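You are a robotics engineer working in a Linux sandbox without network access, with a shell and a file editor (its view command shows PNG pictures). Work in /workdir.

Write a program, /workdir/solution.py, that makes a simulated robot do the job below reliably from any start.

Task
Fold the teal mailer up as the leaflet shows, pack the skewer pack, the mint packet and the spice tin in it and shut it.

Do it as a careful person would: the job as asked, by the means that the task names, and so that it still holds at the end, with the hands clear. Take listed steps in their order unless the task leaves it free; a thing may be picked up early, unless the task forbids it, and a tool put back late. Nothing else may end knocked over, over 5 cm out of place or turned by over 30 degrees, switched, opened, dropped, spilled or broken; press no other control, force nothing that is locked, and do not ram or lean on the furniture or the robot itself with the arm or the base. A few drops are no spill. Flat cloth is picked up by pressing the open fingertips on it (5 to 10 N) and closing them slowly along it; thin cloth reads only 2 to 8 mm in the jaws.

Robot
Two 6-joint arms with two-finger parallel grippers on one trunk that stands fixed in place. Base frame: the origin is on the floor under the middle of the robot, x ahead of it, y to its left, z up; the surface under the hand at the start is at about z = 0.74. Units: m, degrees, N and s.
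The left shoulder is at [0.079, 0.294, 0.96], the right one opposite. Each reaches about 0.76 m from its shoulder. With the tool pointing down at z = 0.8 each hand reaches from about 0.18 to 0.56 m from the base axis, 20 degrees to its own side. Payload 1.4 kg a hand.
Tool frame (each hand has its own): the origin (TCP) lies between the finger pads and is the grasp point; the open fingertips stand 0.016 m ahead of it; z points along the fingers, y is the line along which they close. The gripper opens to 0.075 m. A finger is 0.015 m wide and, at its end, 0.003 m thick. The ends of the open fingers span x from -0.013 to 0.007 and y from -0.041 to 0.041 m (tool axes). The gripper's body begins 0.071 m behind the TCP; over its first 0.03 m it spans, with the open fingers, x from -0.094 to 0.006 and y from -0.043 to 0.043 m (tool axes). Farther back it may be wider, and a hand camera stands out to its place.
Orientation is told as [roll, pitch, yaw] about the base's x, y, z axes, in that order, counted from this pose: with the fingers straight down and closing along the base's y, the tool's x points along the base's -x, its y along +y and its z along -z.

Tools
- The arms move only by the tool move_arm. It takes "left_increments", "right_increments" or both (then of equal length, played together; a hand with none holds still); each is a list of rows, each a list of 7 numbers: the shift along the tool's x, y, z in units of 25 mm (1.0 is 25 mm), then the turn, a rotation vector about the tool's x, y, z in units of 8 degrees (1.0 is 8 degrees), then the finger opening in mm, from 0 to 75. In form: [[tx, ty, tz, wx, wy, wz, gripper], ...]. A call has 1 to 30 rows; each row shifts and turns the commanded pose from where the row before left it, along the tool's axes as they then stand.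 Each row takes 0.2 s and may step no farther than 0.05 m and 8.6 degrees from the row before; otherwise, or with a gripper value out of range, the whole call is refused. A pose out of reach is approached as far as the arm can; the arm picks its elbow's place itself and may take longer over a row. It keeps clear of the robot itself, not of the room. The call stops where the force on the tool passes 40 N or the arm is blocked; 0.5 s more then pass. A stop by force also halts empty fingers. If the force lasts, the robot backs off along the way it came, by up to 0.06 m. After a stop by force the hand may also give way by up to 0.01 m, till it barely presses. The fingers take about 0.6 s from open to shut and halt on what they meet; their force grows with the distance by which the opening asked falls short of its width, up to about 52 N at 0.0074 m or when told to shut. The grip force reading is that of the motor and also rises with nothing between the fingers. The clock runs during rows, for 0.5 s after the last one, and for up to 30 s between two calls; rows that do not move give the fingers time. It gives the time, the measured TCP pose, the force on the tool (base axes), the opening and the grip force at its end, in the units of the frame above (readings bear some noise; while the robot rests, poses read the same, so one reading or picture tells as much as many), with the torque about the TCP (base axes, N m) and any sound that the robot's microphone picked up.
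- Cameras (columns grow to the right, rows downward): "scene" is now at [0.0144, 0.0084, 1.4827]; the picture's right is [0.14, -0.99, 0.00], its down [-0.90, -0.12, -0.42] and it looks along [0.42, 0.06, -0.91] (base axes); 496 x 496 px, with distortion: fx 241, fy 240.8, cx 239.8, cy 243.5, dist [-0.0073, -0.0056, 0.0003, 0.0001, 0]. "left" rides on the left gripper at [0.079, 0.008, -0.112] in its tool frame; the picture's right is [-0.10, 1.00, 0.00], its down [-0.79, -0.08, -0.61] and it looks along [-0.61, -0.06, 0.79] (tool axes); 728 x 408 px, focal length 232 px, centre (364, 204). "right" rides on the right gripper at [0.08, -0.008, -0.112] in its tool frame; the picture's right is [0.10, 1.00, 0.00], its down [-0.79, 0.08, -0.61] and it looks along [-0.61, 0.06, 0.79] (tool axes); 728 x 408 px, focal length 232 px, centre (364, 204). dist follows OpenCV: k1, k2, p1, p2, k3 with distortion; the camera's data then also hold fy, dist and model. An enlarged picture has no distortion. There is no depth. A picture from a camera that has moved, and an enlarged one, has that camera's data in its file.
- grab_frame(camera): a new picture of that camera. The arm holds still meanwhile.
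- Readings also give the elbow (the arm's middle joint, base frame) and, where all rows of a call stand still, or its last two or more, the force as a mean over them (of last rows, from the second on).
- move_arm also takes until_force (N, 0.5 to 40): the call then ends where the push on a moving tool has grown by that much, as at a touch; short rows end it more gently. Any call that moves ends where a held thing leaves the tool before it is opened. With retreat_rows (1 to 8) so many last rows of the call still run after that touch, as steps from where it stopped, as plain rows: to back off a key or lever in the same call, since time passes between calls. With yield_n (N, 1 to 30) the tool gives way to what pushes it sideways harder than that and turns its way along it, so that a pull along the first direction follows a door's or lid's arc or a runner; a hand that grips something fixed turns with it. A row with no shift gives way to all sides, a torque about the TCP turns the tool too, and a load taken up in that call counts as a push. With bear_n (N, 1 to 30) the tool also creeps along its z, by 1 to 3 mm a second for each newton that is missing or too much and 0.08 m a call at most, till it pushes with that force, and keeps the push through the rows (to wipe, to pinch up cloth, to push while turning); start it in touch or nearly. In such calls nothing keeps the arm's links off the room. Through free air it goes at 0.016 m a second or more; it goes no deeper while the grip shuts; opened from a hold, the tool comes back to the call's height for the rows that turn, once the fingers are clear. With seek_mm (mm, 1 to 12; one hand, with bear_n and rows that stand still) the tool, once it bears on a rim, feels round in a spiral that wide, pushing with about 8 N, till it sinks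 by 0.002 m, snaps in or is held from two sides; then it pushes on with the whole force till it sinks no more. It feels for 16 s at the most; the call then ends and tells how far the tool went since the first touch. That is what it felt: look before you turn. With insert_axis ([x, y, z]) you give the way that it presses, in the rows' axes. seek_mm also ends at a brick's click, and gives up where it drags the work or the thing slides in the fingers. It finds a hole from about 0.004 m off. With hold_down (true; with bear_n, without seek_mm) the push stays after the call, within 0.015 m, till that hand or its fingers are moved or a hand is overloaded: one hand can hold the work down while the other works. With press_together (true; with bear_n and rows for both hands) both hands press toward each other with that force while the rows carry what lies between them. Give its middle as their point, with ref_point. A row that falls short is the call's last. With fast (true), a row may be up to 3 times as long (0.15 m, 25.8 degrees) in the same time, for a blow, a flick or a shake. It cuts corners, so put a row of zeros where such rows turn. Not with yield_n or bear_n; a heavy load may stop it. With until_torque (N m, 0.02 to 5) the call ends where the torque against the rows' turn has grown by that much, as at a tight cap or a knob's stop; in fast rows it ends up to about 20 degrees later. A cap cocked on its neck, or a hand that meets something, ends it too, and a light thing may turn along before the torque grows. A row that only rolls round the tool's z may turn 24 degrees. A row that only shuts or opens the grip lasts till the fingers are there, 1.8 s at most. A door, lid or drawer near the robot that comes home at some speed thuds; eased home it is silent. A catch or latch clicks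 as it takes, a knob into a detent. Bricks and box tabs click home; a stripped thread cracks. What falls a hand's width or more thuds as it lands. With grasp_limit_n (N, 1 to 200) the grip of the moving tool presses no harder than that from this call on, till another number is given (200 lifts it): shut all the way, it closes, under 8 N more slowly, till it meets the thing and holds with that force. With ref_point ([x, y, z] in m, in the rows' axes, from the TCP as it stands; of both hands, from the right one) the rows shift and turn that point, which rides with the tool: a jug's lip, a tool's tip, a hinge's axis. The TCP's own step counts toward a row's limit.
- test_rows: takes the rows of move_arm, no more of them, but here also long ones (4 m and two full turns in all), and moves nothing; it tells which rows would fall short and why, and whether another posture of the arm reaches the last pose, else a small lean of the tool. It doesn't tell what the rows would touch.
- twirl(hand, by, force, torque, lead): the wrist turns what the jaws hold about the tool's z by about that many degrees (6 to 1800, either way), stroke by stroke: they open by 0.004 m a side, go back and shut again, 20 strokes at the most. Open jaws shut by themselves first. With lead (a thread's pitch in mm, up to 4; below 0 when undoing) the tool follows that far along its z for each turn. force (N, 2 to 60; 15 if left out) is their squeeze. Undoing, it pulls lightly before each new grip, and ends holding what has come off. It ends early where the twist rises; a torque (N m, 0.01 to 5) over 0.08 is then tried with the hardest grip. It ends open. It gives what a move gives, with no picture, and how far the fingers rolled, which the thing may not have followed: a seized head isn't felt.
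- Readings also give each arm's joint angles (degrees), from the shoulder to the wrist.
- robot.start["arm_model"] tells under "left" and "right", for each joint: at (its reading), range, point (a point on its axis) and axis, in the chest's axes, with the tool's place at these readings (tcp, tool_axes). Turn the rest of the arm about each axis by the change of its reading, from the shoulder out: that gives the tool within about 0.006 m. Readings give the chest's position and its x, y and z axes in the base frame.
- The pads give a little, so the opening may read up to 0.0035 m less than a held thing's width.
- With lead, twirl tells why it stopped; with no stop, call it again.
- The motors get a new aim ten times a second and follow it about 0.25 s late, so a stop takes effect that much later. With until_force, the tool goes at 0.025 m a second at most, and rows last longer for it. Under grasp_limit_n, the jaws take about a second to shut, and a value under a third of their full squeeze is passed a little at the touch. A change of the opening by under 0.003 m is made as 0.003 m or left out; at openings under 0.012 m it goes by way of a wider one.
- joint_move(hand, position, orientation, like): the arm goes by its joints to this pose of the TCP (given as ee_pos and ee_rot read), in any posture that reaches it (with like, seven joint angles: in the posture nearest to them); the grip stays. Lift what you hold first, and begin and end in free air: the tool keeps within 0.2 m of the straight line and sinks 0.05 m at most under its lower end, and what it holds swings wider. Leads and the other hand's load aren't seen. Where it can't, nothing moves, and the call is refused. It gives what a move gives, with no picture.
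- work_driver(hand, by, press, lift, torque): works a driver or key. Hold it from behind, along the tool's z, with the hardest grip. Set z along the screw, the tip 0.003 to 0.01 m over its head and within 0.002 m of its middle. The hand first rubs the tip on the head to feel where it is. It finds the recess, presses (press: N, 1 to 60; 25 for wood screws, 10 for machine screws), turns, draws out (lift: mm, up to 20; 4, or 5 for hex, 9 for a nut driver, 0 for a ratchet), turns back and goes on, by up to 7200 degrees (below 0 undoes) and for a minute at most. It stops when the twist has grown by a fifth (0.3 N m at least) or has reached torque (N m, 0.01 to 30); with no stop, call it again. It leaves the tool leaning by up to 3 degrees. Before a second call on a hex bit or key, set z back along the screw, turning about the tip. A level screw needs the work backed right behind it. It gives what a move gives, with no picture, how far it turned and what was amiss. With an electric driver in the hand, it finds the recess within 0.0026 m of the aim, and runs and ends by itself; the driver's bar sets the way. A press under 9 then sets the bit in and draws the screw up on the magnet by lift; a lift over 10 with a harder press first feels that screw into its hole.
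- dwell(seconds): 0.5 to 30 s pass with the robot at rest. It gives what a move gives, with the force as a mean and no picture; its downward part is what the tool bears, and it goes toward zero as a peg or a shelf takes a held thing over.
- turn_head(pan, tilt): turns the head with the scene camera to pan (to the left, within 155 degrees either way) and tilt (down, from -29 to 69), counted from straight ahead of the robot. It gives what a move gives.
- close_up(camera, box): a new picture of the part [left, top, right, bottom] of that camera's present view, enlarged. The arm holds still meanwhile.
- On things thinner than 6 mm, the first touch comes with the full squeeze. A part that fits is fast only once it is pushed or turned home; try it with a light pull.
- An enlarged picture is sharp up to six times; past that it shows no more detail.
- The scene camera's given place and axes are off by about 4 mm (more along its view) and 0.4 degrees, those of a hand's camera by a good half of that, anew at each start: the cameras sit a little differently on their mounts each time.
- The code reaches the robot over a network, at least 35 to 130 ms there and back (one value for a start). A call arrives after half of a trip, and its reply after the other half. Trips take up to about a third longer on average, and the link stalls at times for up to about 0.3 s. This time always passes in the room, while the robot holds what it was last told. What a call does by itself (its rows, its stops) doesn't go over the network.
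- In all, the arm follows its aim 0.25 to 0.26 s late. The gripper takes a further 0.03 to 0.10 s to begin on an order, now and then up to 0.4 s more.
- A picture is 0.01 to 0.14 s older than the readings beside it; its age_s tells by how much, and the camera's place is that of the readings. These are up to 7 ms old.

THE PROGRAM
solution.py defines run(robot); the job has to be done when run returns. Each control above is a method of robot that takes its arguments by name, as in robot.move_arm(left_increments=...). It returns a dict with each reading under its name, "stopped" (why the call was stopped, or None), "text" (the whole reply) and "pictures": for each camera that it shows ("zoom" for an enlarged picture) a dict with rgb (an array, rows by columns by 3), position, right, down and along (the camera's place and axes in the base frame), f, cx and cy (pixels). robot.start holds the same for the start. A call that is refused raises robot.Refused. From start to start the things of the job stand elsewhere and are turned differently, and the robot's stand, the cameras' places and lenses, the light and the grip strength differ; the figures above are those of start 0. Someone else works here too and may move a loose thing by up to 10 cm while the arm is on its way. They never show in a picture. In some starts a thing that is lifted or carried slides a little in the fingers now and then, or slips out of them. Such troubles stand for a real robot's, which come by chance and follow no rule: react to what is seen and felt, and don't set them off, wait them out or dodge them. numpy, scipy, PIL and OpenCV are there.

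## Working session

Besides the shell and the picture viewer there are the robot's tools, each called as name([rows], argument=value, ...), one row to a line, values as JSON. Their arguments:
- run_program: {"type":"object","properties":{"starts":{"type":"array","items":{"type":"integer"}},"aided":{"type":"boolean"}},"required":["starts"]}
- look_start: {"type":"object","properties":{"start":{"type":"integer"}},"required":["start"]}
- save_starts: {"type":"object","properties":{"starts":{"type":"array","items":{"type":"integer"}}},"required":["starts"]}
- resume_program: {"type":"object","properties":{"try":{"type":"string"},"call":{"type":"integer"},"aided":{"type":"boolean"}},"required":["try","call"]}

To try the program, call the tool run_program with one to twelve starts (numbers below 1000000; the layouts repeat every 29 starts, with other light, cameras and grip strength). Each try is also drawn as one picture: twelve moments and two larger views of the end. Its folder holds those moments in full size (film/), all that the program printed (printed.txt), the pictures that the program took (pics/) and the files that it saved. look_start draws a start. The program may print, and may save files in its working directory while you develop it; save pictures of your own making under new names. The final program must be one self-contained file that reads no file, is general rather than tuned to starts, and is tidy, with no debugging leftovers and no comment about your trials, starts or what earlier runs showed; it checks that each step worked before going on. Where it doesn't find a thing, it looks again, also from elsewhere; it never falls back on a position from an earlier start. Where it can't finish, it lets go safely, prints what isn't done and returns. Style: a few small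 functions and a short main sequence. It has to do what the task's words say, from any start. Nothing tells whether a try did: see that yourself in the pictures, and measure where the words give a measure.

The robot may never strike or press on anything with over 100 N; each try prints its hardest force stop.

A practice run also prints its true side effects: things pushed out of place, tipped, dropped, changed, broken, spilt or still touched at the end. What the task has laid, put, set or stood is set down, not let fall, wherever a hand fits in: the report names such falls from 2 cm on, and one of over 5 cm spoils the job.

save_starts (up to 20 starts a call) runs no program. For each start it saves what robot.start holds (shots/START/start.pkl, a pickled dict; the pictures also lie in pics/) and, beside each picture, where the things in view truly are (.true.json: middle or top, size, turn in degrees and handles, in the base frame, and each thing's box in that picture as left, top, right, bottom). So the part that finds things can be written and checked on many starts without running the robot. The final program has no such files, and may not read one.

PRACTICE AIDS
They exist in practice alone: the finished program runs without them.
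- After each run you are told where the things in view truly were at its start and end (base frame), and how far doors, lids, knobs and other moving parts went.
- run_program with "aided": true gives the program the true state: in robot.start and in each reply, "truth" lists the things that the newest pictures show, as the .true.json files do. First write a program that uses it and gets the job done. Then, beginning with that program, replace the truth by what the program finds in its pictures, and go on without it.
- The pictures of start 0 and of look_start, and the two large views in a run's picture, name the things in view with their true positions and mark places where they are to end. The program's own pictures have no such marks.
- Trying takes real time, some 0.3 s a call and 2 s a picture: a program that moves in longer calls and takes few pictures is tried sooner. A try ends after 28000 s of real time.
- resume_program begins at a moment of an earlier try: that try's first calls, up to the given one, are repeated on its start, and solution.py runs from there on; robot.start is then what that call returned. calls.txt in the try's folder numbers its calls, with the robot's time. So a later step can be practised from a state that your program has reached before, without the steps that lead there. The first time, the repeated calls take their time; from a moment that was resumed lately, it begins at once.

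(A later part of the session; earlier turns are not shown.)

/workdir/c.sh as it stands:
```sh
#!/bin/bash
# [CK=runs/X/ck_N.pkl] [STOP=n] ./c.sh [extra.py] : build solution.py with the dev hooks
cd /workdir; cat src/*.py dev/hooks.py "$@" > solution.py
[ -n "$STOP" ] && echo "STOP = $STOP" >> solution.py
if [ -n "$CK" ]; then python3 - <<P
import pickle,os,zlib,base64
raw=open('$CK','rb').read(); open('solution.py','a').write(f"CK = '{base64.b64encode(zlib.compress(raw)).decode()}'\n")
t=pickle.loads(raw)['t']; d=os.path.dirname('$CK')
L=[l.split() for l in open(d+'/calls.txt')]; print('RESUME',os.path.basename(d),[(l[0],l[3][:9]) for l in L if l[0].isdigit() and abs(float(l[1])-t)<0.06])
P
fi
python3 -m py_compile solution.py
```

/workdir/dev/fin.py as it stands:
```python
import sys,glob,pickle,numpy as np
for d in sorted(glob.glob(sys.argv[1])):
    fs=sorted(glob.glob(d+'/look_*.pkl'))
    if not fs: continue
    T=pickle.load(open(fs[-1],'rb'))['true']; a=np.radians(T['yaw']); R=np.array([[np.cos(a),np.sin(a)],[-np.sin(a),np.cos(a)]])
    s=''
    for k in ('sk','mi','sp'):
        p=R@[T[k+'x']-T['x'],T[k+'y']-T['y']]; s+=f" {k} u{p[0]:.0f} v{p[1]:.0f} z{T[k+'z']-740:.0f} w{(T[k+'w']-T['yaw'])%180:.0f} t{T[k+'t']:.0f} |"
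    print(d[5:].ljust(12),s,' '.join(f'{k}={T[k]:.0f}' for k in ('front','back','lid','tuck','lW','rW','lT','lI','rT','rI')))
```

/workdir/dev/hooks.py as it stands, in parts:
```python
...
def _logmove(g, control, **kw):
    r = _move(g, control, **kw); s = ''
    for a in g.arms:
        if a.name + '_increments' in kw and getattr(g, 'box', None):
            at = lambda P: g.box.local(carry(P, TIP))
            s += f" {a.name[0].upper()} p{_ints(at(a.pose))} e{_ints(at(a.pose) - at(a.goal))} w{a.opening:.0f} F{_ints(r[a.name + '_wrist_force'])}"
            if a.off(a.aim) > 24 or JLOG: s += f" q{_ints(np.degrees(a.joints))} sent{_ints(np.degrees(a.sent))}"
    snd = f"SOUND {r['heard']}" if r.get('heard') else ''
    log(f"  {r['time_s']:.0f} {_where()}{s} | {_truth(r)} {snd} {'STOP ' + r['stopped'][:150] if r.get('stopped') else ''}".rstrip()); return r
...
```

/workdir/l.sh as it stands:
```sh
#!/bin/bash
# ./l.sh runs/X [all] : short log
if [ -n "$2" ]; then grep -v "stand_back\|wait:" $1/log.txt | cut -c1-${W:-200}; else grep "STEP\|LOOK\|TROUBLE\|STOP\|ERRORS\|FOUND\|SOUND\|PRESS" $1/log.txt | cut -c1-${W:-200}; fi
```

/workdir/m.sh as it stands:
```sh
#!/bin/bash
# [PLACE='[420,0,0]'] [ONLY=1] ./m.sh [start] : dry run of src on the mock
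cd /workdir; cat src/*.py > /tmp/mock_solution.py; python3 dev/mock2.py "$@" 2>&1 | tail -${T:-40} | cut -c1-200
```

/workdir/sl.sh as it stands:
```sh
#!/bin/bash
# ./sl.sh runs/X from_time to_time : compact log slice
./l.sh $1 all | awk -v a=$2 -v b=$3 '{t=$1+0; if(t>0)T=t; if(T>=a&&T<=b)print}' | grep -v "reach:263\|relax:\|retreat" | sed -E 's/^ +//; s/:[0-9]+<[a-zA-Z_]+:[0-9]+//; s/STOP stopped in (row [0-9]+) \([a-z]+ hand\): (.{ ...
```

```bash
cd /workdir && for h in 107 110; do sed -i -E "s/\(294, 62 \* side\), -1[0-9]+ \* side/(294, 62 * side), -$h * side/" src/8_pack.py; for p in '[435,0,0]' '[418,-20,-5]' '[448,20,5]'; do echo $h $p; J6=1 FAST=1 STATE=1 PLACE=$p STEPS='[14,15,16]' ./m.sh 0 | grep "lean\|take_\|TROU\|UNRE"; done; done
```

```text
107 [435,0,0]
fold_tuck leaned 5 right[  13.   38.  140.  -85.   29. -104.] at 1555,1557
take_tuck [  9.  40.  70.  46.  19. -60.]
107 [418,-20,-5]
fold_tuck leaned 7 right[  12.   33.  150.  -85.   32. -107.] at 1555,1557
take_tuck [  7.  29.  88.  33.  20. -53.]
107 [448,20,5]
take_tuck leaned 4 right[  4.  57.  33.  85.  17. -81.] at 1541
fold_tuck leaned 3 right[  15.   43.  131.  -85.   26. -101.] at 1555
take_tuck [ 12.  55.  43.  65.  18. -67.]
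110 [435,0,0]
fold_tuck leaned 6 right[  14.   37.  142.  -85.   33. -104.] at 1555,1557
take_tuck [ 10.  41.  66.  52.  21. -62.]
110 [418,-20,-5]
fold_tuck leaned 9 right[  13.   31.  151.  -85.   36. -107.] at 1555,1557
take_tuck [  7.  30.  84.  39.  22. -56.]
110 [448,20,5]
take_tuck leaned 5 right[  4.  57.  31.  85.  20. -79.] at 1541
fold_tuck leaned 4 right[  16.   42.  133.  -85.   30. -102.] at 1555
take_tuck [ 12.  57.  37.  71.  21. -68.]
```

```bash
cd /workdir && sed -i -E "s/\(294, 62 \* side\), -1[0-9]+ \* side/(294, 62 * side), -108 * side/" src/8_pack.py && sed -i "s/if a.off(a.aim) > 24 or JLOG:/if a.off(a.aim) > (12 if _where().startswith('reach') else 24) or JLOG:/" dev/hooks.py && ./m.sh 0 | grep -v "body 90\|finger 90" | tail -20; ./c.sh
```

```text
0 edge 204 at [425.   0.   0.] skew>[ 340. -400.] mint>[385. 415.] spic>[280. 490.] s3/380/362
The mailer is folded, packed and shut.
fold_front_wall ELBOW 18 right at 1173,1174,1175
fold_front_wall TRUNK CMD 15 right at 1174,1175
fold_front_wall leaned 11 right[ 16.  81.  44.  85.  27. -56.] at 1181,1183
pin hit front 0 right body 80 at 1110<fold_back_wall:1199
push_flap arms 14 cam-body at 1248<push_ears:1266,1249<push_ears:1266
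glide arms 10 l3-l3 at 320
press_home arms 17 l3-l3 at 1390
fold_tuck leaned 5 right[  14.   37.  141.  -85.   31. -101.] at 1555
mock ok 842 s
```

run_program(starts=[5,9,10,12,18,19,20,21,23,26,27,28], aided=true)

```text
start 5: the program ran to its end; ended at 1273 s after 822 calls; force stops 1, the hardest at 40 N; side effects: none; picture: runs/090_start5/film.png
truly, at the start (base frame, m): teal mailer middle [0.432, -0.043, 0.741], turned -80.0 degrees; skewer pack middle [0.382, -0.407, 0.748], turned 131.0 degrees; teal mailer inside top [0.436, -0.042, 0.743], turned -80.0 degrees; mint packet middle [0.415, 0.325, 0.748], turned 6.0 degrees; spice tin middle [0.584, 0.208, 0.748], turned -37.0 degrees; teal mailer front wall middle [0.337, -0.06, 0.741], turned to 0.0 degrees (shut 90.0, open 0.0); teal mailer right front ear middle [0.36, -0.185, 0.741], turned to -0.0 degrees (shut 90.0, open 0.0); teal mailer left front ear middle [0.315, 0.066, 0.741], turned to -0.0 degrees (shut 90.0, open 0.0); teal mailer right outer wall middle [0.457, -0.179, 0.741], turned to 0.0 degrees (shut 90.0, open 0.0); teal mailer left inner wall middle [0.393, 0.17, 0.741], turned to 0.0 degrees (shut 90.0, open 0.0); teal mailer left wall top middle [0.4, 0.132, 0.741], turned to 0.0 degrees (shut 90.0, open 0.0); teal mailer left outer wall middle [0.407, 0.094, 0.741], turned to 0.0 degrees (shut 90.0, open 0.0); teal mailer right wall top middle [0.464, -0.218, 0.741], turned to 0.0 degrees (shut 90.0, open 0.0); teal mailer right inner wall middle [0.47, -0.255, 0.741], turned to 0.0 degrees (shut 90.0, open 0.0); teal mailer right back ear middle [0.549, -0.151, 0.741], turned to 0.0 degrees (shut 90.0, open 0.0); teal mailer back wall middle [0.527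, -0.025, 0.741], turned to -0.0 degrees (shut 90.0, open 0.0)
truly, at the end (base frame, m): teal mailer middle [0.444, -0.004, 0.741], turned -94.0 degrees; skewer pack middle [0.438, 0.0, 0.751], turned -101.0 degrees; teal mailer inside top [0.448, -0.004, 0.743], turned -94.0 degrees; spice tin middle [0.444, 0.004, 0.783], turned -84.0 degrees
truly, parts that move: teal mailer front wall turns from 90 (shut) to 0 (open) degrees: 0 at the start, 0 to 139.9 on the way, 90.2 at the end; teal mailer right front ear turns from 90 (shut) to 0 (open) degrees: -0 at the start, -7.5 to 157.9 on the way, 89.6 at the end; teal mailer left front ear turns from 90 (shut) to 0 (open) degrees: -0 at the start, -7.5 to 157.3 on the way, 89.6 at the end; teal mailer right outer wall turns from 90 (shut) to 0 (open) degrees: 0 at the start, 0 to 90.4 on the way, 89.6 at the end; teal mailer left inner wall turns from 90 (shut) to 0 (open) degrees: 0 at the start, -0.1 to 110.7 on the way, 99.9 at the end; teal mailer left wall top turns from 90 (shut) to 0 (open) degrees: 0 at the start, 0 to 85.5 on the way, 79.4 at the end; teal mailer left outer wall turns from 90 (shut) to 0 (open) degrees: 0 at the start, -0.1 to 90.8 on the way, 89.7 at the end; teal mailer right wall top turns from 90 (shut) to 0 (open) degrees: 0 at the start, -0.2 to 99.7 on the way, 92.1 at the end
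the skewer pack does not lie in the middle
the spice tin has slipped
the spice tin is not in the mailer
the spice tin has slipped
the spice tin is not in the mailer
The mailer is folded, packed and shut.

start 9: the program ran to its end; ended at 1061 s after 687 calls; force stops 1, the hardest at 40 N; side effects: none; picture: runs/090_start9/film.png
truly, at the start (base frame, m): teal mailer middle [0.476, 0.097, 0.741], turned -56.0 degrees; skewer pack middle [0.321, -0.259, 0.748], turned -145.0 degrees; teal mailer inside top [0.479, 0.099, 0.743], turned -56.0 degrees; mint packet middle [0.425, 0.354, 0.748], turned 98.0 degrees; spice tin middle [0.381, 0.456, 0.748], turned 173.0 degrees; teal mailer left inner wall middle [0.354, 0.275, 0.741], turned to 0.0 degrees (shut 90.0, open 0.0); teal mailer left wall top middle [0.376, 0.244, 0.741], turned to 0.0 degrees (shut 90.0, open 0.0); teal mailer left outer wall middle [0.398, 0.212, 0.741], turned to 0.0 degrees (shut 90.0, open 0.0); teal mailer left front ear middle [0.325, 0.148, 0.741], turned to -0.0 degrees (shut 90.0, open 0.0); teal mailer left back ear middle [0.483, 0.256, 0.741], turned to 0.0 degrees (shut 90.0, open 0.0); teal mailer front wall middle [0.396, 0.042, 0.741], turned to 0.0 degrees (shut 90.0, open 0.0); teal mailer right front ear middle [0.468, -0.063, 0.741], turned to 0.0 degrees (shut 90.0, open 0.0); teal mailer back wall middle [0.556, 0.151, 0.741], turned to 0.0 degrees (shut 90.0, open 0.0); teal mailer left lid wing middle [0.568, 0.303, 0.741], turned to 0.0 degrees (shut 90.0, open 0.0); teal mailer right outer wall middle [0.554, -0.018, 0.741], turned to 0.0 degrees (shut 90.0, open 0.0); teal mailer lid middle [0.635, 0.205, 0.741], turned to 0.0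 degrees (shut 90.0, open 0.0)
truly, at the end (base frame, m): teal mailer middle [0.445, 0.001, 0.741], turned -86.0 degrees; skewer pack middle [0.444, 0.0, 0.751], turned -95.0 degrees; teal mailer inside top [0.449, 0.001, 0.743], turned -86.0 degrees
truly, parts that move: teal mailer left inner wall turns from 90 (shut) to 0 (open) degrees: 0 at the start, 0 to 118.1 on the way, 98.7 at the end; teal mailer left wall top turns from 90 (shut) to 0 (open) degrees: 0 at the start, -0.1 to 83 on the way, 80.7 at the end; teal mailer left outer wall turns from 90 (shut) to 0 (open) degrees: 0 at the start, 0 to 91.4 on the way, 89.7 at the end; teal mailer left front ear turns from 90 (shut) to 0 (open) degrees: -0 at the start, -8.3 to 158.6 on the way, 89.6 at the end; teal mailer left back ear turns from 90 (shut) to 0 (open) degrees: 0 at the start, -16.9 to 156.2 on the way, 89.6 at the end; teal mailer front wall turns from 90 (shut) to 0 (open) degrees: 0 at the start, -0.1 to 140.3 on the way, 89.3 at the end; teal mailer right front ear turns from 90 (shut) to 0 (open) degrees: 0 at the start, -8.3 to 156.6 on the way, 89.6 at the end; teal mailer back wall turns from 90 (shut) to 0 (open) degrees: 0 at the start, 0 to 143.8 on the way, 91.1 at the end
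the arm stopped: right hand out of reach, approached as far as the arm can
The mailer is folded, packed and shut.

start 10: the program ran to its end; ended at 1080 s after 689 calls; force stops 0; side effects: none; picture: runs/090_start10/film.png
truly, at the start (base frame, m): teal mailer middle [0.419, 0.002, 0.741], turned -88.0 degrees; skewer pack middle [0.475, -0.353, 0.748], turned 151.0 degrees; teal mailer inside top [0.423, 0.002, 0.743], turned -88.0 degrees; mint packet middle [0.658, 0.238, 0.748], turned -87.0 degrees; spice tin middle [0.412, 0.328, 0.748], turned -34.0 degrees; teal mailer left wall top middle [0.413, 0.179, 0.741], turned to 0.0 degrees (shut 90.0, open 0.0); teal mailer left front ear middle [0.319, 0.126, 0.741], turned to -0.0 degrees (shut 90.0, open 0.0); teal mailer left inner wall middle [0.411, 0.218, 0.741], turned to 0.0 degrees (shut 90.0, open 0.0); teal mailer left outer wall middle [0.414, 0.141, 0.741], turned to 0.0 degrees (shut 90.0, open 0.0); teal mailer right front ear middle [0.328, -0.129, 0.741], turned to -0.0 degrees (shut 90.0, open 0.0); teal mailer front wall middle [0.322, -0.002, 0.741], turned to 0.0 degrees (shut 90.0, open 0.0); teal mailer left back ear middle [0.51, 0.133, 0.741], turned to 0.0 degrees (shut 90.0, open 0.0); teal mailer right outer wall middle [0.424, -0.137, 0.741], turned to 0.0 degrees (shut 90.0, open 0.0); teal mailer right wall top middle [0.425, -0.176, 0.741], turned to 0.0 degrees (shut 90.0, open 0.0); teal mailer back wall middle [0.516, 0.005, 0.741], turned to -0.0 degrees (shut 90.0, open 0.0); teal mailer right inner wall middle [0.427, -0.214, 0.741], turned to 0.0 degrees (shut 90.0, open 0.0)
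truly, at the end (base frame, m): teal mailer middle [0.431, 0.01, 0.741], turned -93.0 degrees; skewer pack middle [0.429, 0.013, 0.751], turned -102.0 degrees; teal mailer inside top [0.435, 0.01, 0.743], turned -93.0 degrees; mint packet middle [0.428, 0.011, 0.767], turned -84.0 degrees
truly, parts that move: teal mailer left wall top turns from 90 (shut) to 0 (open) degrees: 0 at the start, 0 to 84.4 on the way, 83.5 at the end; teal mailer left front ear turns from 90 (shut) to 0 (open) degrees: -0 at the start, -10.8 to 156.4 on the way, 89.6 at the end; teal mailer left inner wall turns from 90 (shut) to 0 (open) degrees: 0 at the start, 0 to 111.8 on the way, 95.9 at the end; teal mailer left outer wall turns from 90 (shut) to 0 (open) degrees: 0 at the start, 0 to 90.8 on the way, 89.6 at the end; teal mailer right front ear turns from 90 (shut) to 0 (open) degrees: -0 at the start, -10.8 to 155.2 on the way, 89.5 at the end; teal mailer front wall turns from 90 (shut) to 0 (open) degrees: 0 at the start, 0 to 141.5 on the way, 89.3 at the end; teal mailer left back ear turns from 90 (shut) to 0 (open) degrees: 0 at the start, -11.8 to 154.9 on the way, 89.6 at the end; teal mailer right outer wall turns from 90 (shut) to 0 (open) degrees: 0 at the start, 0 to 90.4 on the way, 89.6 at the end
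The mailer is folded, packed and shut.

start 12: the program ran to its end; ended at 1134 s after 701 calls; force stops 0; side effects: none; picture: runs/090_start12/film.png
truly, at the start (base frame, m): teal mailer middle [0.276, 0.117, 0.741], turned -91.0 degrees; skewer pack middle [0.376, -0.327, 0.748], turned -115.0 degrees; teal mailer inside top [0.28, 0.117, 0.743], turned -91.0 degrees; mint packet middle [0.438, 0.386, 0.748], turned 128.0 degrees; spice tin middle [0.227, 0.463, 0.748], turned 122.0 degrees; teal mailer right outer wall middle [0.274, -0.022, 0.741], turned to 0.0 degrees (shut 90.0, open 0.0); teal mailer right front ear middle [0.178, -0.009, 0.741], turned to -0.0 degrees (shut 90.0, open 0.0); teal mailer right wall top middle [0.273, -0.061, 0.741], turned to 0.0 degrees (shut 90.0, open 0.0); teal mailer front wall middle [0.179, 0.119, 0.741], turned to 0.0 degrees (shut 90.0, open 0.0); teal mailer right back ear middle [0.37, -0.012, 0.741], turned to 0.0 degrees (shut 90.0, open 0.0); teal mailer back wall middle [0.373, 0.115, 0.741], turned to -0.0 degrees (shut 90.0, open 0.0); teal mailer right inner wall middle [0.273, -0.099, 0.741], turned to 0.0 degrees (shut 90.0, open 0.0); teal mailer left inner wall middle [0.28, 0.333, 0.741], turned to 0.0 degrees (shut 90.0, open 0.0); teal mailer left wall top middle [0.279, 0.295, 0.741], turned to 0.0 degrees (shut 90.0, open 0.0); teal mailer right lid wing middle [0.467, -0.005, 0.741], turned to 0.0 degrees (shut 90.0, open 0.0); teal mailer left outer wall middle [0.278, 0.256, 0.741], turned to 0.0 degrees (shut 90.0, open 0.0)
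truly, at the end (base frame, m): teal mailer middle [0.437, 0.005, 0.741], turned -94.0 degrees; skewer pack middle [0.441, 0.007, 0.751], turned -102.0 degrees; teal mailer inside top [0.441, 0.004, 0.743], turned -94.0 degrees
truly, parts that move: teal mailer right outer wall turns from 90 (shut) to 0 (open) degrees: 0 at the start, -0.6 to 90.4 on the way, 89.6 at the end; teal mailer right front ear turns from 90 (shut) to 0 (open) degrees: -0 at the start, -8.7 to 158.2 on the way, 89.6 at the end; teal mailer right wall top turns from 90 (shut) to 0 (open) degrees: 0 at the start, -0.4 to 99.4 on the way, 83.5 at the end; teal mailer front wall turns from 90 (shut) to 0 (open) degrees: 0 at the start, 0 to 140.5 on the way, 89.3 at the end; teal mailer right back ear turns from 90 (shut) to 0 (open) degrees: 0 at the start, -11.3 to 157.5 on the way, 89.6 at the end; teal mailer back wall turns from 90 (shut) to 0 (open) degrees: -0 at the start, -0 to 141.4 on the way, 91.1 at the end; teal mailer right inner wall turns from 90 (shut) to 0 (open) degrees: 0 at the start, -0.5 to 109.3 on the way, 95.9 at the end; teal mailer left inner wall turns from 90 (shut) to 0 (open) degrees: 0 at the start, 0 to 118 on the way, 100 at the end
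The mailer is folded, packed and shut.

start 18: the program ran to its end; ended at 1202 s after 777 calls; force stops 0; side effects: none; picture: runs/090_start18/film.png
truly, at the start (base frame, m): teal mailer middle [0.5, 0.148, 0.741], turned 125.0 degrees; skewer pack middle [0.452, -0.221, 0.748], turned 52.0 degrees; teal mailer inside top [0.496, 0.146, 0.743], turned 125.0 degrees; mint packet middle [0.634, 0.36, 0.748], turned 46.0 degrees; spice tin middle [0.283, 0.408, 0.748], turned 171.0 degrees; teal mailer tuck flap middle [0.267, -0.016, 0.741], turned to -0.0 degrees (shut 90.0, open 0.0); teal mailer lid middle [0.342, 0.037, 0.741], turned to -0.0 degrees (shut 90.0, open 0.0); teal mailer right lid wing middle [0.274, 0.134, 0.741], turned to 0.0 degrees (shut 90.0, open 0.0); teal mailer right inner wall middle [0.375, 0.325, 0.741], turned to 0.0 degrees (shut 90.0, open 0.0); teal mailer left lid wing middle [0.411, -0.06, 0.741], turned to 0.0 degrees (shut 90.0, open 0.0); teal mailer right back ear middle [0.348, 0.197, 0.741], turned to 0.0 degrees (shut 90.0, open 0.0); teal mailer right wall top middle [0.397, 0.294, 0.741], turned to 0.0 degrees (shut 90.0, open 0.0); teal mailer back wall middle [0.42, 0.092, 0.741], turned to -0.0 degrees (shut 90.0, open 0.0); teal mailer right outer wall middle [0.42, 0.262, 0.741], turned to 0.0 degrees (shut 90.0, open 0.0); teal mailer left back ear middle [0.495, -0.011, 0.741], turned to 0.0 degrees (shut 90.0, open 0.0); teal mailer right front ear middle [0.504, 0.308, 0.741], turned to -0.0 degrees (shut 90.0, open 0.0)
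truly, at the end (base frame, m): teal mailer middle [0.451, -0.008, 0.741], turned -90.0 degrees; skewer pack middle [0.449, -0.008, 0.751], turned 81.0 degrees; teal mailer inside top [0.455, -0.008, 0.743], turned -90.0 degrees
truly, parts that move: teal mailer tuck flap turns from 90 (shut) to 0 (open) degrees: -0 at the start, -0 to 104.1 on the way, 53.4 at the end; teal mailer lid turns from 90 (shut) to 0 (open) degrees: -0 at the start, -3.5 to 87 on the way, 55.2 at the end; teal mailer right lid wing turns from 90 (shut) to 0 (open) degrees: 0 at the start, 0 to 157.4 on the way, 92.7 at the end; teal mailer right inner wall turns from 90 (shut) to 0 (open) degrees: 0 at the start, 0 to 111.9 on the way, 86.7 at the end; teal mailer left lid wing turns from 90 (shut) to 0 (open) degrees: 0 at the start, 0 to 149 on the way, 88.5 at the end; teal mailer right back ear turns from 90 (shut) to 0 (open) degrees: 0 at the start, -16.6 to 157 on the way, 89.6 at the end; teal mailer right wall top turns from 90 (shut) to 0 (open) degrees: 0 at the start, -0.2 to 99.4 on the way, 92.7 at the end; teal mailer back wall turns from 90 (shut) to 0 (open) degrees: -0 at the start, -0.1 to 143.7 on the way, 91.1 at the end
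the skewer pack has slipped
the skewer pack is not in the mailer
The mailer is folded, packed and shut.

start 19: the program ran to its end; ended at 1132 s after 732 calls; force stops 1, the hardest at 40 N; side effects: none; picture: runs/090_start19/film.png
truly, at the start (base frame, m): teal mailer middle [0.341, 0.009, 0.741], turned -105.0 degrees; skewer pack middle [0.365, -0.492, 0.748], turned -23.0 degrees; teal mailer inside top [0.345, 0.008, 0.743], turned -105.0 degrees; mint packet middle [0.313, 0.397, 0.748], turned 26.0 degrees; spice tin middle [0.238, 0.261, 0.748], turned 14.0 degrees; teal mailer right outer wall middle [0.306, -0.126, 0.741], turned to 0.0 degrees (shut 90.0, open 0.0); teal mailer right wall top middle [0.296, -0.163, 0.741], turned to 0.0 degrees (shut 90.0, open 0.0); teal mailer right inner wall middle [0.286, -0.2, 0.741], turned to 0.0 degrees (shut 90.0, open 0.0); teal mailer right back ear middle [0.401, -0.139, 0.741], turned to 0.0 degrees (shut 90.0, open 0.0); teal mailer right front ear middle [0.216, -0.091, 0.741], turned to -0.0 degrees (shut 90.0, open 0.0); teal mailer left front ear middle [0.281, 0.156, 0.741], turned to -0.0 degrees (shut 90.0, open 0.0); teal mailer left outer wall middle [0.376, 0.143, 0.741], turned to 0.0 degrees (shut 90.0, open 0.0); teal mailer left wall top middle [0.386, 0.181, 0.741], turned to 0.0 degrees (shut 90.0, open 0.0); teal mailer left inner wall middle [0.396, 0.218, 0.741], turned to 0.0 degrees (shut 90.0, open 0.0); teal mailer back wall middle [0.435, -0.016, 0.741], turned to -0.0 degrees (shut 90.0, open 0.0); teal mailer front wall middle [0.247, 0.033, 0.741], turned to 0.0 degrees (shut 90.0, open 0.0)
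truly, at the end (base frame, m): teal mailer middle [0.449, 0.0, 0.741], turned -91.0 degrees; skewer pack middle [0.453, -0.002, 0.751], turned 80.0 degrees; teal mailer inside top [0.453, -0.001, 0.743], turned -91.0 degrees; linen caddy middle [0.405, 0.785, 0.76], turned -90.0 degrees
truly, parts that move: teal mailer right outer wall turns from 90 (shut) to 0 (open) degrees: 0 at the start, 0 to 90.4 on the way, 89.6 at the end; teal mailer right wall top turns from 90 (shut) to 0 (open) degrees: 0 at the start, -0.1 to 99.6 on the way, 92.8 at the end; teal mailer right inner wall turns from 90 (shut) to 0 (open) degrees: 0 at the start, 0 to 111.9 on the way, 86.7 at the end; teal mailer right back ear turns from 90 (shut) to 0 (open) degrees: 0 at the start, -16.3 to 156.8 on the way, 89.6 at the end; teal mailer right front ear turns from 90 (shut) to 0 (open) degrees: -0 at the start, -14.1 to 157.3 on the way, 89.6 at the end; teal mailer left front ear turns from 90 (shut) to 0 (open) degrees: -0 at the start, -14.1 to 154.6 on the way, 89.6 at the end; teal mailer left outer wall turns from 90 (shut) to 0 (open) degrees: 0 at the start, 0 to 90.6 on the way, 89.6 at the end; teal mailer left wall top turns from 90 (shut) to 0 (open) degrees: 0 at the start, 0 to 91 on the way, 85.7 at the end
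the skewer pack does not lie in the middle
The mailer is folded, packed and shut.

start 20: the program ran to its end; ended at 739 s after 466 calls; force stops 0; side effects: none; picture: runs/090_start20/film.png
truly, at the start (base frame, m): teal mailer middle [0.445, 0.09, 0.741], turned 33.0 degrees; skewer pack middle [0.363, -0.249, 0.748], turned -176.0 degrees; teal mailer inside top [0.442, 0.094, 0.743], turned 33.0 degrees; mint packet middle [0.613, 0.369, 0.748], turned -121.0 degrees; spice tin middle [0.453, 0.491, 0.748], turned -149.0 degrees; teal mailer left inner wall middle [0.262, -0.026, 0.741], turned to 0.0 degrees (shut 90.0, open 0.0); teal mailer left wall top middle [0.295, -0.005, 0.741], turned to 0.0 degrees (shut 90.0, open 0.0); teal mailer left outer wall middle [0.327, 0.015, 0.741], turned to 0.0 degrees (shut 90.0, open 0.0); teal mailer left front ear middle [0.388, -0.059, 0.741], turned to -0.0 degrees (shut 90.0, open 0.0); teal mailer left back ear middle [0.286, 0.102, 0.741], turned to 0.0 degrees (shut 90.0, open 0.0); teal mailer left lid wing middle [0.241, 0.189, 0.741], turned to 0.0 degrees (shut 90.0, open 0.0); teal mailer front wall middle [0.497, 0.009, 0.741], turned to 0.0 degrees (shut 90.0, open 0.0); teal mailer back wall middle [0.392, 0.172, 0.741], turned to -0.0 degrees (shut 90.0, open 0.0); teal mailer tuck flap middle [0.292, 0.33, 0.741], turned to -0.0 degrees (shut 90.0, open 0.0); teal mailer lid middle [0.341, 0.252, 0.741], turned to -0.0 degrees (shut 90.0, open 0.0); teal mailer right lid wing middle [0.441, 0.317, 0.741], turned to 0.0 degrees (shut 90.0, open 0.0)
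truly, at the end (base frame, m): teal mailer middle [0.438, -0.001, 0.742], turned -87.0 degrees; skewer pack middle [0.361, -0.368, 0.748], turned -176.0 degrees; teal mailer inside top [0.442, -0.001, 0.743], turned -87.0 degrees; mint packet middle [0.322, 0.469, 0.748], turned -121.0 degrees; spice tin middle [0.405, 0.576, 0.748], turned -178.0 degrees
truly, parts that move: teal mailer left inner wall turns from 90 (shut) to 0 (open) degrees: 0 at the start, 0 to 0.2 on the way, 0.1 at the end; teal mailer left wall top turns from 90 (shut) to 0 (open) degrees: 0 at the start, -0.2 to 0.6 on the way, 0.1 at the end; teal mailer left outer wall turns from 90 (shut) to 0 (open) degrees: 0 at the start, -0.1 to 0.6 on the way, 0 at the end; teal mailer left front ear turns from 90 (shut) to 0 (open) degrees: -0 at the start, -0.1 to 0.1 on the way, -0.1 at the end; teal mailer left back ear turns from 90 (shut) to 0 (open) degrees: 0 at the start, -0.1 to 0.1 on the way, 0.1 at the end; teal mailer left lid wing turns from 90 (shut) to 0 (open) degrees: 0 at the start, 0 to 0.2 on the way, 0.2 at the end; teal mailer front wall turns from 90 (shut) to 0 (open) degrees: 0 at the start, -0.8 to 7.1 on the way, -0.6 at the end; teal mailer back wall turns from 90 (shut) to 0 (open) degrees: -0 at the start, -0 to 14 on the way, 0.2 at the end
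the front edge has not risen
the front wall does not stand
the front edge has not risen
the front wall does not stand
the front edge has not risen
the front wall does not stand
the front edge has not risen
the front wall does not stand
the front edge has not risen
the front wall does not stand
Not done: fold the front wall, fold the back wall, centre the mailer, fold the left ears, fold the right ears, square the walls up, lock the left wall, lock the right wall, pack the skewer pack, pack the mint packet, pack the spice tin, fold the tuck flap, fold the left wing, fold the right wing, shut the lid

start 21: the program ran to its end; ended at 1080 s after 701 calls; force stops 1, the hardest at 40 N; side effects: none; picture: runs/090_start21/film.png
truly, at the start (base frame, m): teal mailer middle [0.33, 0.063, 0.741], turned -91.0 degrees; skewer pack middle [0.376, -0.293, 0.748], turned -160.0 degrees; teal mailer inside top [0.334, 0.063, 0.743], turned -91.0 degrees; mint packet middle [0.625, 0.344, 0.748], turned -75.0 degrees; spice tin middle [0.347, 0.504, 0.748], turned 112.0 degrees; teal mailer front wall middle [0.233, 0.065, 0.741], turned to 0.0 degrees (shut 90.0, open 0.0); teal mailer right front ear middle [0.231, -0.062, 0.741], turned to -0.0 degrees (shut 90.0, open 0.0); teal mailer right outer wall middle [0.327, -0.076, 0.741], turned to 0.0 degrees (shut 90.0, open 0.0); teal mailer right wall top middle [0.326, -0.115, 0.741], turned to 0.0 degrees (shut 90.0, open 0.0); teal mailer back wall middle [0.427, 0.061, 0.741], turned to -0.0 degrees (shut 90.0, open 0.0); teal mailer right inner wall middle [0.325, -0.153, 0.741], turned to 0.0 degrees (shut 90.0, open 0.0); teal mailer right back ear middle [0.423, -0.067, 0.741],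 turned to 0.0 degrees (shut 90.0, open 0.0); teal mailer left front ear middle [0.237, 0.193, 0.741], turned to -0.0 degrees (shut 90.0, open 0.0); teal mailer left inner wall middle [0.335, 0.279, 0.741], turned to 0.0 degrees (shut 90.0, open 0.0); teal mailer left wall top middle [0.334, 0.241, 0.741], turned to 0.0 degrees (shut 90.0, open 0.0); teal mailer left outer wall middle [0.333, 0.202, 0.741], turned to 0.0 degrees (shut 90.0, open 0.0)
truly, at the end (base frame, m): teal mailer middle [0.424, -0.005, 0.741], turned -91.0 degrees; skewer pack middle [0.421, -0.011, 0.751], turned -100.0 degrees; teal mailer inside top [0.428, -0.006, 0.743], turned -91.0 degrees
truly, parts that move: teal mailer front wall turns from 90 (shut) to 0 (open) degrees: 0 at the start, 0 to 140 on the way, 89.4 at the end; teal mailer right front ear turns from 90 (shut) to 0 (open) degrees: -0 at the start, -10.2 to 159.7 on the way, 89.5 at the end; teal mailer right outer wall turns from 90 (shut) to 0 (open) degrees: 0 at the start, -0.4 to 90.4 on the way, 89.6 at the end; teal mailer right wall top turns from 90 (shut) to 0 (open) degrees: 0 at the start, -0.1 to 99.8 on the way, 92.8 at the end; teal mailer back wall turns from 90 (shut) to 0 (open) degrees: -0 at the start, -0 to 142.6 on the way, 91.1 at the end; teal mailer right inner wall turns from 90 (shut) to 0 (open) degrees: 0 at the start, -0.2 to 108.8 on the way, 86.7 at the end; teal mailer right back ear turns from 90 (shut) to 0 (open) degrees: 0 at the start, -13.8 to 155.4 on the way, 89.6 at the end; teal mailer left front ear turns from 90 (shut) to 0 (open) degrees: -0 at the start, -7.7 to 157.9 on the way, 89.6 at the end
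The mailer is folded, packed and shut.

start 23: the program ran to its end; ended at 1132 s after 735 calls; force stops 0; side effects: none; picture: runs/090_start23/film.png
truly, at the start (base frame, m): teal mailer middle [0.488, 0.293, 0.741], turned 179.0 degrees; skewer pack middle [0.474, -0.168, 0.748], turned 47.0 degrees; teal mailer inside top [0.488, 0.289, 0.743], turned 179.0 degrees; mint packet middle [0.507, 0.525, 0.748], turned 98.0 degrees; spice tin middle [0.307, 0.529, 0.748], turned -102.0 degrees; teal mailer right front ear middle [0.362, 0.391, 0.741], turned to -0.0 degrees (shut 90.0, open 0.0); teal mailer right lid wing middle [0.366, 0.102, 0.741], turned to 0.0 degrees (shut 90.0, open 0.0); teal mailer right wall top middle [0.31, 0.296, 0.741], turned to 0.0 degrees (shut 90.0, open 0.0); teal mailer right inner wall middle [0.272, 0.297, 0.741], turned to 0.0 degrees (shut 90.0, open 0.0); teal mailer right outer wall middle [0.349, 0.295, 0.741], turned to -0.0 degrees (shut 90.0, open 0.0); teal mailer right back ear middle [0.358, 0.199, 0.741], turned to 0.0 degrees (shut 90.0, open 0.0); teal mailer tuck flap middle [0.483, 0.009, 0.741], turned to -0.0 degrees (shut 90.0, open 0.0); teal mailer front wall middle [0.49, 0.389, 0.741], turned to 0.0 degrees (shut 90.0, open 0.0); teal mailer lid middle [0.484, 0.1, 0.741], turned to -0.0 degrees (shut 90.0, open 0.0); teal mailer back wall middle [0.486, 0.196, 0.741], turned to -0.0 degrees (shut 90.0, open 0.0); teal mailer left front ear middle [0.617, 0.386, 0.741], turned to -0.0 degrees (shut 90.0, open 0.0)
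truly, at the end (base frame, m): teal mailer middle [0.431, 0.005, 0.741], turned -91.0 degrees; skewer pack middle [0.432, 0.004, 0.751], turned 80.0 degrees; teal mailer inside top [0.435, 0.005, 0.743], turned -91.0 degrees
truly, parts that move: teal mailer right front ear turns from 90 (shut) to 0 (open) degrees: -0 at the start, -14.7 to 157.4 on the way, 89.5 at the end; teal mailer right lid wing turns from 90 (shut) to 0 (open) degrees: 0 at the start, 0 to 161.6 on the way, 89.6 at the end; teal mailer right wall top turns from 90 (shut) to 0 (open) degrees: 0 at the start, -0.1 to 99.3 on the way, 87.2 at the end; teal mailer right inner wall turns from 90 (shut) to 0 (open) degrees: 0 at the start, 0 to 99.5 on the way, 92.2 at the end; teal mailer right outer wall turns from 90 (shut) to 0 (open) degrees: -0 at the start, -1.1 to 90.4 on the way, 89.6 at the end; teal mailer right back ear turns from 90 (shut) to 0 (open) degrees: 0 at the start, -13.6 to 159.5 on the way, 89.6 at the end; teal mailer tuck flap turns from 90 (shut) to 0 (open) degrees: -0 at the start, -0 to 119.6 on the way, 88.4 at the end; teal mailer front wall turns from 90 (shut) to 0 (open) degrees: 0 at the start, 0 to 143.3 on the way, 89.3 at the end
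The mailer is folded, packed and shut.

start 26: the program ran to its end; ended at 1075 s after 711 calls; force stops 2, the hardest at 40 N; side effects: none; picture: runs/090_start26/film.png
truly, at the start (base frame, m): teal mailer middle [0.374, 0.104, 0.741], turned -96.0 degrees; skewer pack middle [0.479, -0.351, 0.748], turned -166.0 degrees; teal mailer inside top [0.378, 0.104, 0.743], turned -96.0 degrees; mint packet middle [0.492, 0.422, 0.748], turned -38.0 degrees; spice tin middle [0.256, 0.413, 0.748], turned -87.0 degrees; teal mailer right front ear middle [0.265, -0.012, 0.741], turned to -0.0 degrees (shut 90.0, open 0.0); teal mailer left front ear middle [0.292, 0.241, 0.741], turned to -0.0 degrees (shut 90.0, open 0.0); teal mailer right outer wall middle [0.359, -0.034, 0.741], turned to 0.0 degrees (shut 90.0, open 0.0); teal mailer right wall top middle [0.355, -0.073, 0.741], turned to 0.0 degrees (shut 90.0, open 0.0); teal mailer right inner wall middle [0.351, -0.111, 0.741], turned to 0.0 degrees (shut 90.0, open 0.0); teal mailer left wall top middle [0.393, 0.281, 0.741], turned to 0.0 degrees (shut 90.0, open 0.0); teal mailer left outer wall middle [0.389, 0.242, 0.741], turned to 0.0 degrees (shut 90.0, open 0.0); teal mailer left inner wall middle [0.397, 0.319, 0.741], turned to 0.0 degrees (shut 90.0, open 0.0); teal mailer front wall middle [0.278, 0.115, 0.741], turned to 0.0 degrees (shut 90.0, open 0.0); teal mailer right back ear middle [0.455, -0.033, 0.741], turned to 0.0 degrees (shut 90.0, open 0.0); teal mailer left back ear middle [0.483, 0.221, 0.741], turned to 0.0 degrees (shut 90.0, open 0.0)
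truly, at the end (base frame, m): teal mailer middle [0.439, 0.002, 0.741], turned -88.0 degrees; skewer pack middle [0.437, -0.002, 0.751], turned -97.0 degrees; teal mailer inside top [0.443, 0.002, 0.743], turned -88.0 degrees
truly, parts that move: teal mailer right front ear turns from 90 (shut) to 0 (open) degrees: -0 at the start, -14.8 to 158.6 on the way, 89.6 at the end; teal mailer left front ear turns from 90 (shut) to 0 (open) degrees: -0 at the start, -14.8 to 157.3 on the way, 89.6 at the end; teal mailer right outer wall turns from 90 (shut) to 0 (open) degrees: 0 at the start, 0 to 90.4 on the way, 89.6 at the end; teal mailer right wall top turns from 90 (shut) to 0 (open) degrees: 0 at the start, -0.1 to 99.6 on the way, 93.1 at the end; teal mailer right inner wall turns from 90 (shut) to 0 (open) degrees: 0 at the start, -0.1 to 108 on the way, 86.3 at the end; teal mailer left wall top turns from 90 (shut) to 0 (open) degrees: 0 at the start, 0 to 94.9 on the way, 91.1 at the end; teal mailer left outer wall turns from 90 (shut) to 0 (open) degrees: 0 at the start, -0.1 to 90.7 on the way, 89.6 at the end; teal mailer left inner wall turns from 90 (shut) to 0 (open) degrees: 0 at the start, 0 to 115.3 on the way, 88.3 at the end
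the fingers missed the mint packet
the mint packet is not in the mailer
the arm stopped: right hand out of reach, approached as far as the arm can
The mailer is folded, packed and shut.

start 27: the program ran to its end; ended at 1076 s after 677 calls; force stops 0; side effects: none; picture: runs/090_start27/film.png
truly, at the start (base frame, m): teal mailer middle [0.454, 0.12, 0.741], turned -77.0 degrees; skewer pack middle [0.347, -0.188, 0.748], turned 23.0 degrees; teal mailer inside top [0.458, 0.121, 0.743], turned -77.0 degrees; mint packet middle [0.509, 0.428, 0.748], turned -140.0 degrees; spice tin middle [0.376, 0.529, 0.748], turned -15.0 degrees; teal mailer left inner wall middle [0.404, 0.33, 0.741], turned to 0.0 degrees (shut 90.0, open 0.0); teal mailer right front ear middle [0.391, -0.026, 0.741], turned to -0.0 degrees (shut 90.0, open 0.0); teal mailer left wall top middle [0.413, 0.293, 0.741], turned to 0.0 degrees (shut 90.0, open 0.0); teal mailer front wall middle [0.36, 0.098, 0.741], turned to 0.0 degrees (shut 90.0, open 0.0); teal mailer left front ear middle [0.332, 0.222, 0.741], turned to -0.0 degrees (shut 90.0, open 0.0); teal mailer left outer wall middle [0.422, 0.255, 0.741], turned to 0.0 degrees (shut 90.0, open 0.0); teal mailer right outer wall middle [0.486, -0.015, 0.741], turned to 0.0 degrees (shut 90.0, open 0.0); teal mailer right wall top middle [0.495, -0.053, 0.741], turned to 0.0 degrees (shut 90.0, open 0.0); teal mailer left back ear middle [0.518, 0.266, 0.741], turned to 0.0 degrees (shut 90.0, open 0.0); teal mailer right inner wall middle [0.504, -0.09, 0.741], turned to 0.0 degrees (shut 90.0, open 0.0); teal mailer right back ear middle [0.577, 0.018, 0.741], turned to 0.0 degrees (shut 90.0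, open 0.0)
truly, at the end (base frame, m): teal mailer middle [0.434, 0.002, 0.741], turned -91.0 degrees; skewer pack middle [0.432, -0.001, 0.751], turned 80.0 degrees; teal mailer inside top [0.438, 0.002, 0.743], turned -91.0 degrees
truly, parts that move: teal mailer left inner wall turns from 90 (shut) to 0 (open) degrees: 0 at the start, 0 to 116.1 on the way, 101.1 at the end; teal mailer right front ear turns from 90 (shut) to 0 (open) degrees: -0 at the start, -13.9 to 159 on the way, 89.6 at the end; teal mailer left wall top turns from 90 (shut) to 0 (open) degrees: 0 at the start, 0 to 79.8 on the way, 78.2 at the end; teal mailer front wall turns from 90 (shut) to 0 (open) degrees: 0 at the start, -0.3 to 142.9 on the way, 89.4 at the end; teal mailer left front ear turns from 90 (shut) to 0 (open) degrees: -0 at the start, -13.9 to 156.9 on the way, 89.6 at the end; teal mailer left outer wall turns from 90 (shut) to 0 (open) degrees: 0 at the start, -0.4 to 90.7 on the way, 89.7 at the end; teal mailer right outer wall turns from 90 (shut) to 0 (open) degrees: 0 at the start, 0 to 90.4 on the way, 89.7 at the end; teal mailer right wall top turns from 90 (shut) to 0 (open) degrees: 0 at the start, 0 to 99.7 on the way, 82.7 at the end
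The mailer is folded, packed and shut.

start 28: the program ran to its end; ended at 1059 s after 648 calls; force stops 0; side effects: none; picture: runs/090_start28/film.png
truly, at the start (base frame, m): teal mailer middle [0.427, 0.045, 0.741], turned -89.0 degrees; skewer pack middle [0.399, -0.391, 0.748], turned 115.0 degrees; teal mailer inside top [0.431, 0.045, 0.743], turned -89.0 degrees; mint packet middle [0.591, 0.397, 0.748], turned -178.0 degrees; spice tin middle [0.423, 0.407, 0.748], turned 148.0 degrees; teal mailer right inner wall middle [0.431, -0.171, 0.741], turned to 0.0 degrees (shut 90.0, open 0.0); teal mailer right wall top middle [0.43, -0.133, 0.741], turned to 0.0 degrees (shut 90.0, open 0.0); teal mailer left inner wall middle [0.423, 0.261, 0.741], turned to 0.0 degrees (shut 90.0, open 0.0); teal mailer left wall top middle [0.423, 0.223, 0.741], turned to 0.0 degrees (shut 90.0, open 0.0); teal mailer right outer wall middle [0.429, -0.094, 0.741], turned to 0.0 degrees (shut 90.0, open 0.0); teal mailer right front ear middle [0.333, -0.084, 0.741], turned to -0.0 degrees (shut 90.0, open 0.0); leaflet middle [0.783, -0.344, 0.873], turned -97.0 degrees
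truly, at the end (base frame, m): teal mailer middle [0.43, 0.0, 0.741], turned -91.0 degrees; skewer pack middle [0.427, -0.001, 0.751], turned -99.0 degrees; teal mailer inside top [0.434, 0.0, 0.743], turned -91.0 degrees
truly, parts that move: teal mailer right inner wall turns from 90 (shut) to 0 (open) degrees: 0 at the start, -0.3 to 107.4 on the way, 96.9 at the end; teal mailer right wall top turns from 90 (shut) to 0 (open) degrees: 0 at the start, -0.4 to 99.6 on the way, 82.5 at the end; teal mailer left inner wall turns from 90 (shut) to 0 (open) degrees: 0 at the start, 0 to 112.8 on the way, 98.3 at the end; teal mailer left wall top turns from 90 (shut) to 0 (open) degrees: 0 at the start, 0 to 86.4 on the way, 81 at the end; teal mailer right outer wall turns from 90 (shut) to 0 (open) degrees: 0 at the start, 0 to 90.4 on the way, 89.7 at the end; teal mailer right front ear turns from 90 (shut) to 0 (open) degrees: -0 at the start, -13.4 to 158.3 on the way, 89.6 at the end; teal mailer left front ear turns from 90 (shut) to 0 (open) degrees: -0 at the start, -13.4 to 158 on the way, 89.6 at the end; teal mailer left outer wall turns from 90 (shut) to 0 (open) degrees: 0 at the start, -0.2 to 91 on the way, 89.7 at the end
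The mailer is folded, packed and shut.
```

```bash
cd /workdir; python3 dev/fin.py 'runs/090*' | cut -c1-200; s=18; t=$(grep -a "STEP 17 " runs/090_start$s/log.txt | cut -d' ' -f1); W=210 ./sl.sh runs/090_start$s $t 3000 | grep -v "^[0-9]* reach" | sed -E 's/ (sk|mi|sp)[xyzwt]=-?[0-9]+//g'
```

```text
090_start10   sk u-2 v3 z11 w81 t0 | mi u-3 v1 z27 w99 t0 | sp u-2 v4 z43 w98 t0 | front=89 back=91 lid=91 tuck=88 lW=89 rW=98 lT=84 lI=96 rT=90 rI=89
090_start12   sk u4 v2 z11 w82 t0 | mi u-0 v1 z27 w100 t0 | sp u-3 v3 z43 w99 t0 | front=89 back=91 lid=91 tuck=88 lW=89 rW=99 lT=79 lI=100 rT=84 rI=96
090_start18   sk u-2 v0 z11 w81 t0 | mi u1 v1 z27 w100 t0 | sp u2 v3 z43 w99 t0 | front=91 back=91 lid=55 tuck=53 lW=88 rW=93 lT=83 lI=96 rT=93 rI=87
090_start19   sk u4 v-2 z11 w81 t0 | mi u4 v2 z27 w99 t0 | sp u4 v-2 z43 w99 t0 | front=91 back=91 lid=56 tuck=49 lW=88 rW=98 lT=86 lI=94 rT=93 rI=87
090_start20   sk u-96 v-362 z8 w1 t0 | mi u-91 v475 z8 w56 t0 | sp u-3 v578 z8 w179 t0 | front=-1 back=0 lid=0 tuck=0 lW=0 rW=0 lT=0 lI=0 rT=-0 rI=0
090_start21   sk u-3 v-6 z11 w81 t0 | mi u-1 v-2 z27 w99 t0 | sp u1 v-2 z43 w99 t0 | front=89 back=91 lid=91 tuck=88 lW=89 rW=93 lT=82 lI=97 rT=93 rI=87
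090_start23   sk u1 v-1 z11 w81 t0 | mi u1 v-5 z27 w100 t0 | sp u-2 v-3 z43 w100 t0 | front=89 back=91 lid=91 tuck=88 lW=89 rW=90 lT=85 lI=94 rT=87 rI=92
090_start26   sk u-2 v-4 z11 w81 t0 | mi u1 v-3 z27 w99 t0 | sp u-4 v-3 z43 w101 t0 | front=89 back=91 lid=91 tuck=88 lW=94 rW=89 lT=91 lI=88 rT=93 rI=86
090_start27   sk u-2 v-3 z11 w81 t0 | mi u4 v0 z27 w99 t0 | sp u4 v1 z43 w99 t0 | front=89 back=91 lid=91 tuck=88 lW=91 rW=96 lT=78 lI=101 rT=83 rI=97
090_start28   sk u-3 v-1 z11 w82 t0 | mi u-2 v2 z27 w100 t0 | sp u-2 v4 z43 w100 t0 | front=89 back=91 lid=91 tuck=88 lW=89 rW=94 lT=81 lI=98 rT=82 rI=97
090_start5    sk u-6 v4 z11 w83 t0 | mi u-3 v4 z27 w101 t0 | sp u-1 v8 z43 w100 t0 | front=90 back=91 lid=52 tuck=63 lW=88 rW=99 lT=79 lI=100 rT=92 rI=87
090_start9    sk u-1 v-1 z11 w81 t0 | mi u3 v3 z27 w107 t0 | sp u-4 v2 z43 w99 t0 | front=89 back=91 lid=91 tuck=88 lW=94 rW=89 lT=81 lI=99 rT=84 rI=96
1136 let_go L p-7,139,232 e1,1,4 w36 F0,-4,-4 |
1136 LOOK check_wing:1580 [430.8  -4.8  -0.3] d-2,1,0 front=91 back=89 lid=7 tuck=49 lFE=90 lBE=90 lW=88 lO=89 lT=88(83) lI=88(96) rFE=90 rBE=90 rW=92 rO=89 rT=90(93) rI=89 | 
1136 STEP 17 shut the lid
1142 stand_by L p-40,213,139 e0,-2,-1 w0 F-6,-3,1 R p-40,-217,146 e0,-2,6 w0 F3,-3,0 |
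1142 LOOK shut_lid:1604 [431.   -4.7  -0.3] d-2,1,0 front=91 back=89 lid=8 tuck=49 lFE=90 lBE=90 lW=88 lO=89 lT=88(83) lI=88(96) rFE=90 rBE=90 rW=92 rO=89 rT=90 rI=89(87) | 
1147 lead_tuck_in R p29,5,273 e1,5,3 w52 F-4,-8,-4 |
1151 follow R p35,-2,227 e-2,-2,-4 w52 F6,6,2 | lid=9 tuck=59
1153 follow R p17,-3,181 e-7,-3,-4 w52 F-8,-8,2 | lid=22 tuck=104
1155 follow R p-9,-3,146 e-14,-3,-9 w46 F-10,-10,0 | lid=40 tuck=102
1157 follow R p-12,-2,144 e-10,-2,-1 w36 F0,0,2 | lid=42 x=438  STOP the held thing left th
1159 follow R p-12,-3,144 e-10,-3,-2 w36 F7,9,5 |
1161 follow R p-26,-2,125 e-7,-2,0 w36 F6,7,3 | lid=55 tuck=100
1163 follow R p-33,-2,106 e-4,-2,1 w35 F4,6,-1 | lid=68 tuck=88 x=446
1165 follow R p-37,-1,84 e-3,-1,-7 w38 F0,1,5 | lid=79 tuck=73 x=452
1166 shut_lid:1614 R p-42,1,89 e6,1,1 w48 F-4,-7,2 | lid=76 tuck=59
1167 shut_lid:1614 R p-51,0,72 e5,0,-4 w61 F2,0,5 | lid=83
1169 shut_lid:1614 R p-54,-2,64 e6,-2,2 w66 F1,0,8 | lid=86 tuck=51
1170 shut_lid:1614 R p-54,-2,61 e6,-2,3 w66 F0,0,13 | tuck=45
1170 shut_lid:1614 R p-54,-3,59 e6,-3,1 w66 F0,0,17 |
1182 ease R p-53,-3,62 e8,-3,4 w66 F0,1,5 |
1183 lift R p-52,0,162 e8,0,14 w66 F1,0,-3 | lid=55 tuck=53 y=-8
1187 stand_by L p-37,213,141 e3,-2,1 w0 F5,2,0 R p-39,-220,133 e1,-5,-7 w0 F0,1,3 |
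1198 stand_by L p-38,213,141 e2,-2,1 w0 F5,1,0 R p-37,-214,142 e3,1,2 w0 F0,1,-5 |
1202 LOOK check_lid:1629 [452.1  -5.3   0. ] d1,3,0 front=92 back=91 lid=95(55) tuck=90(53) lFE=90 lBE=90 lW=88 lO=90 lT=88(83) lI=88(96) rFE=90 rBE=90 rW=92 rO=88 rT=90 rI=89 | 
```

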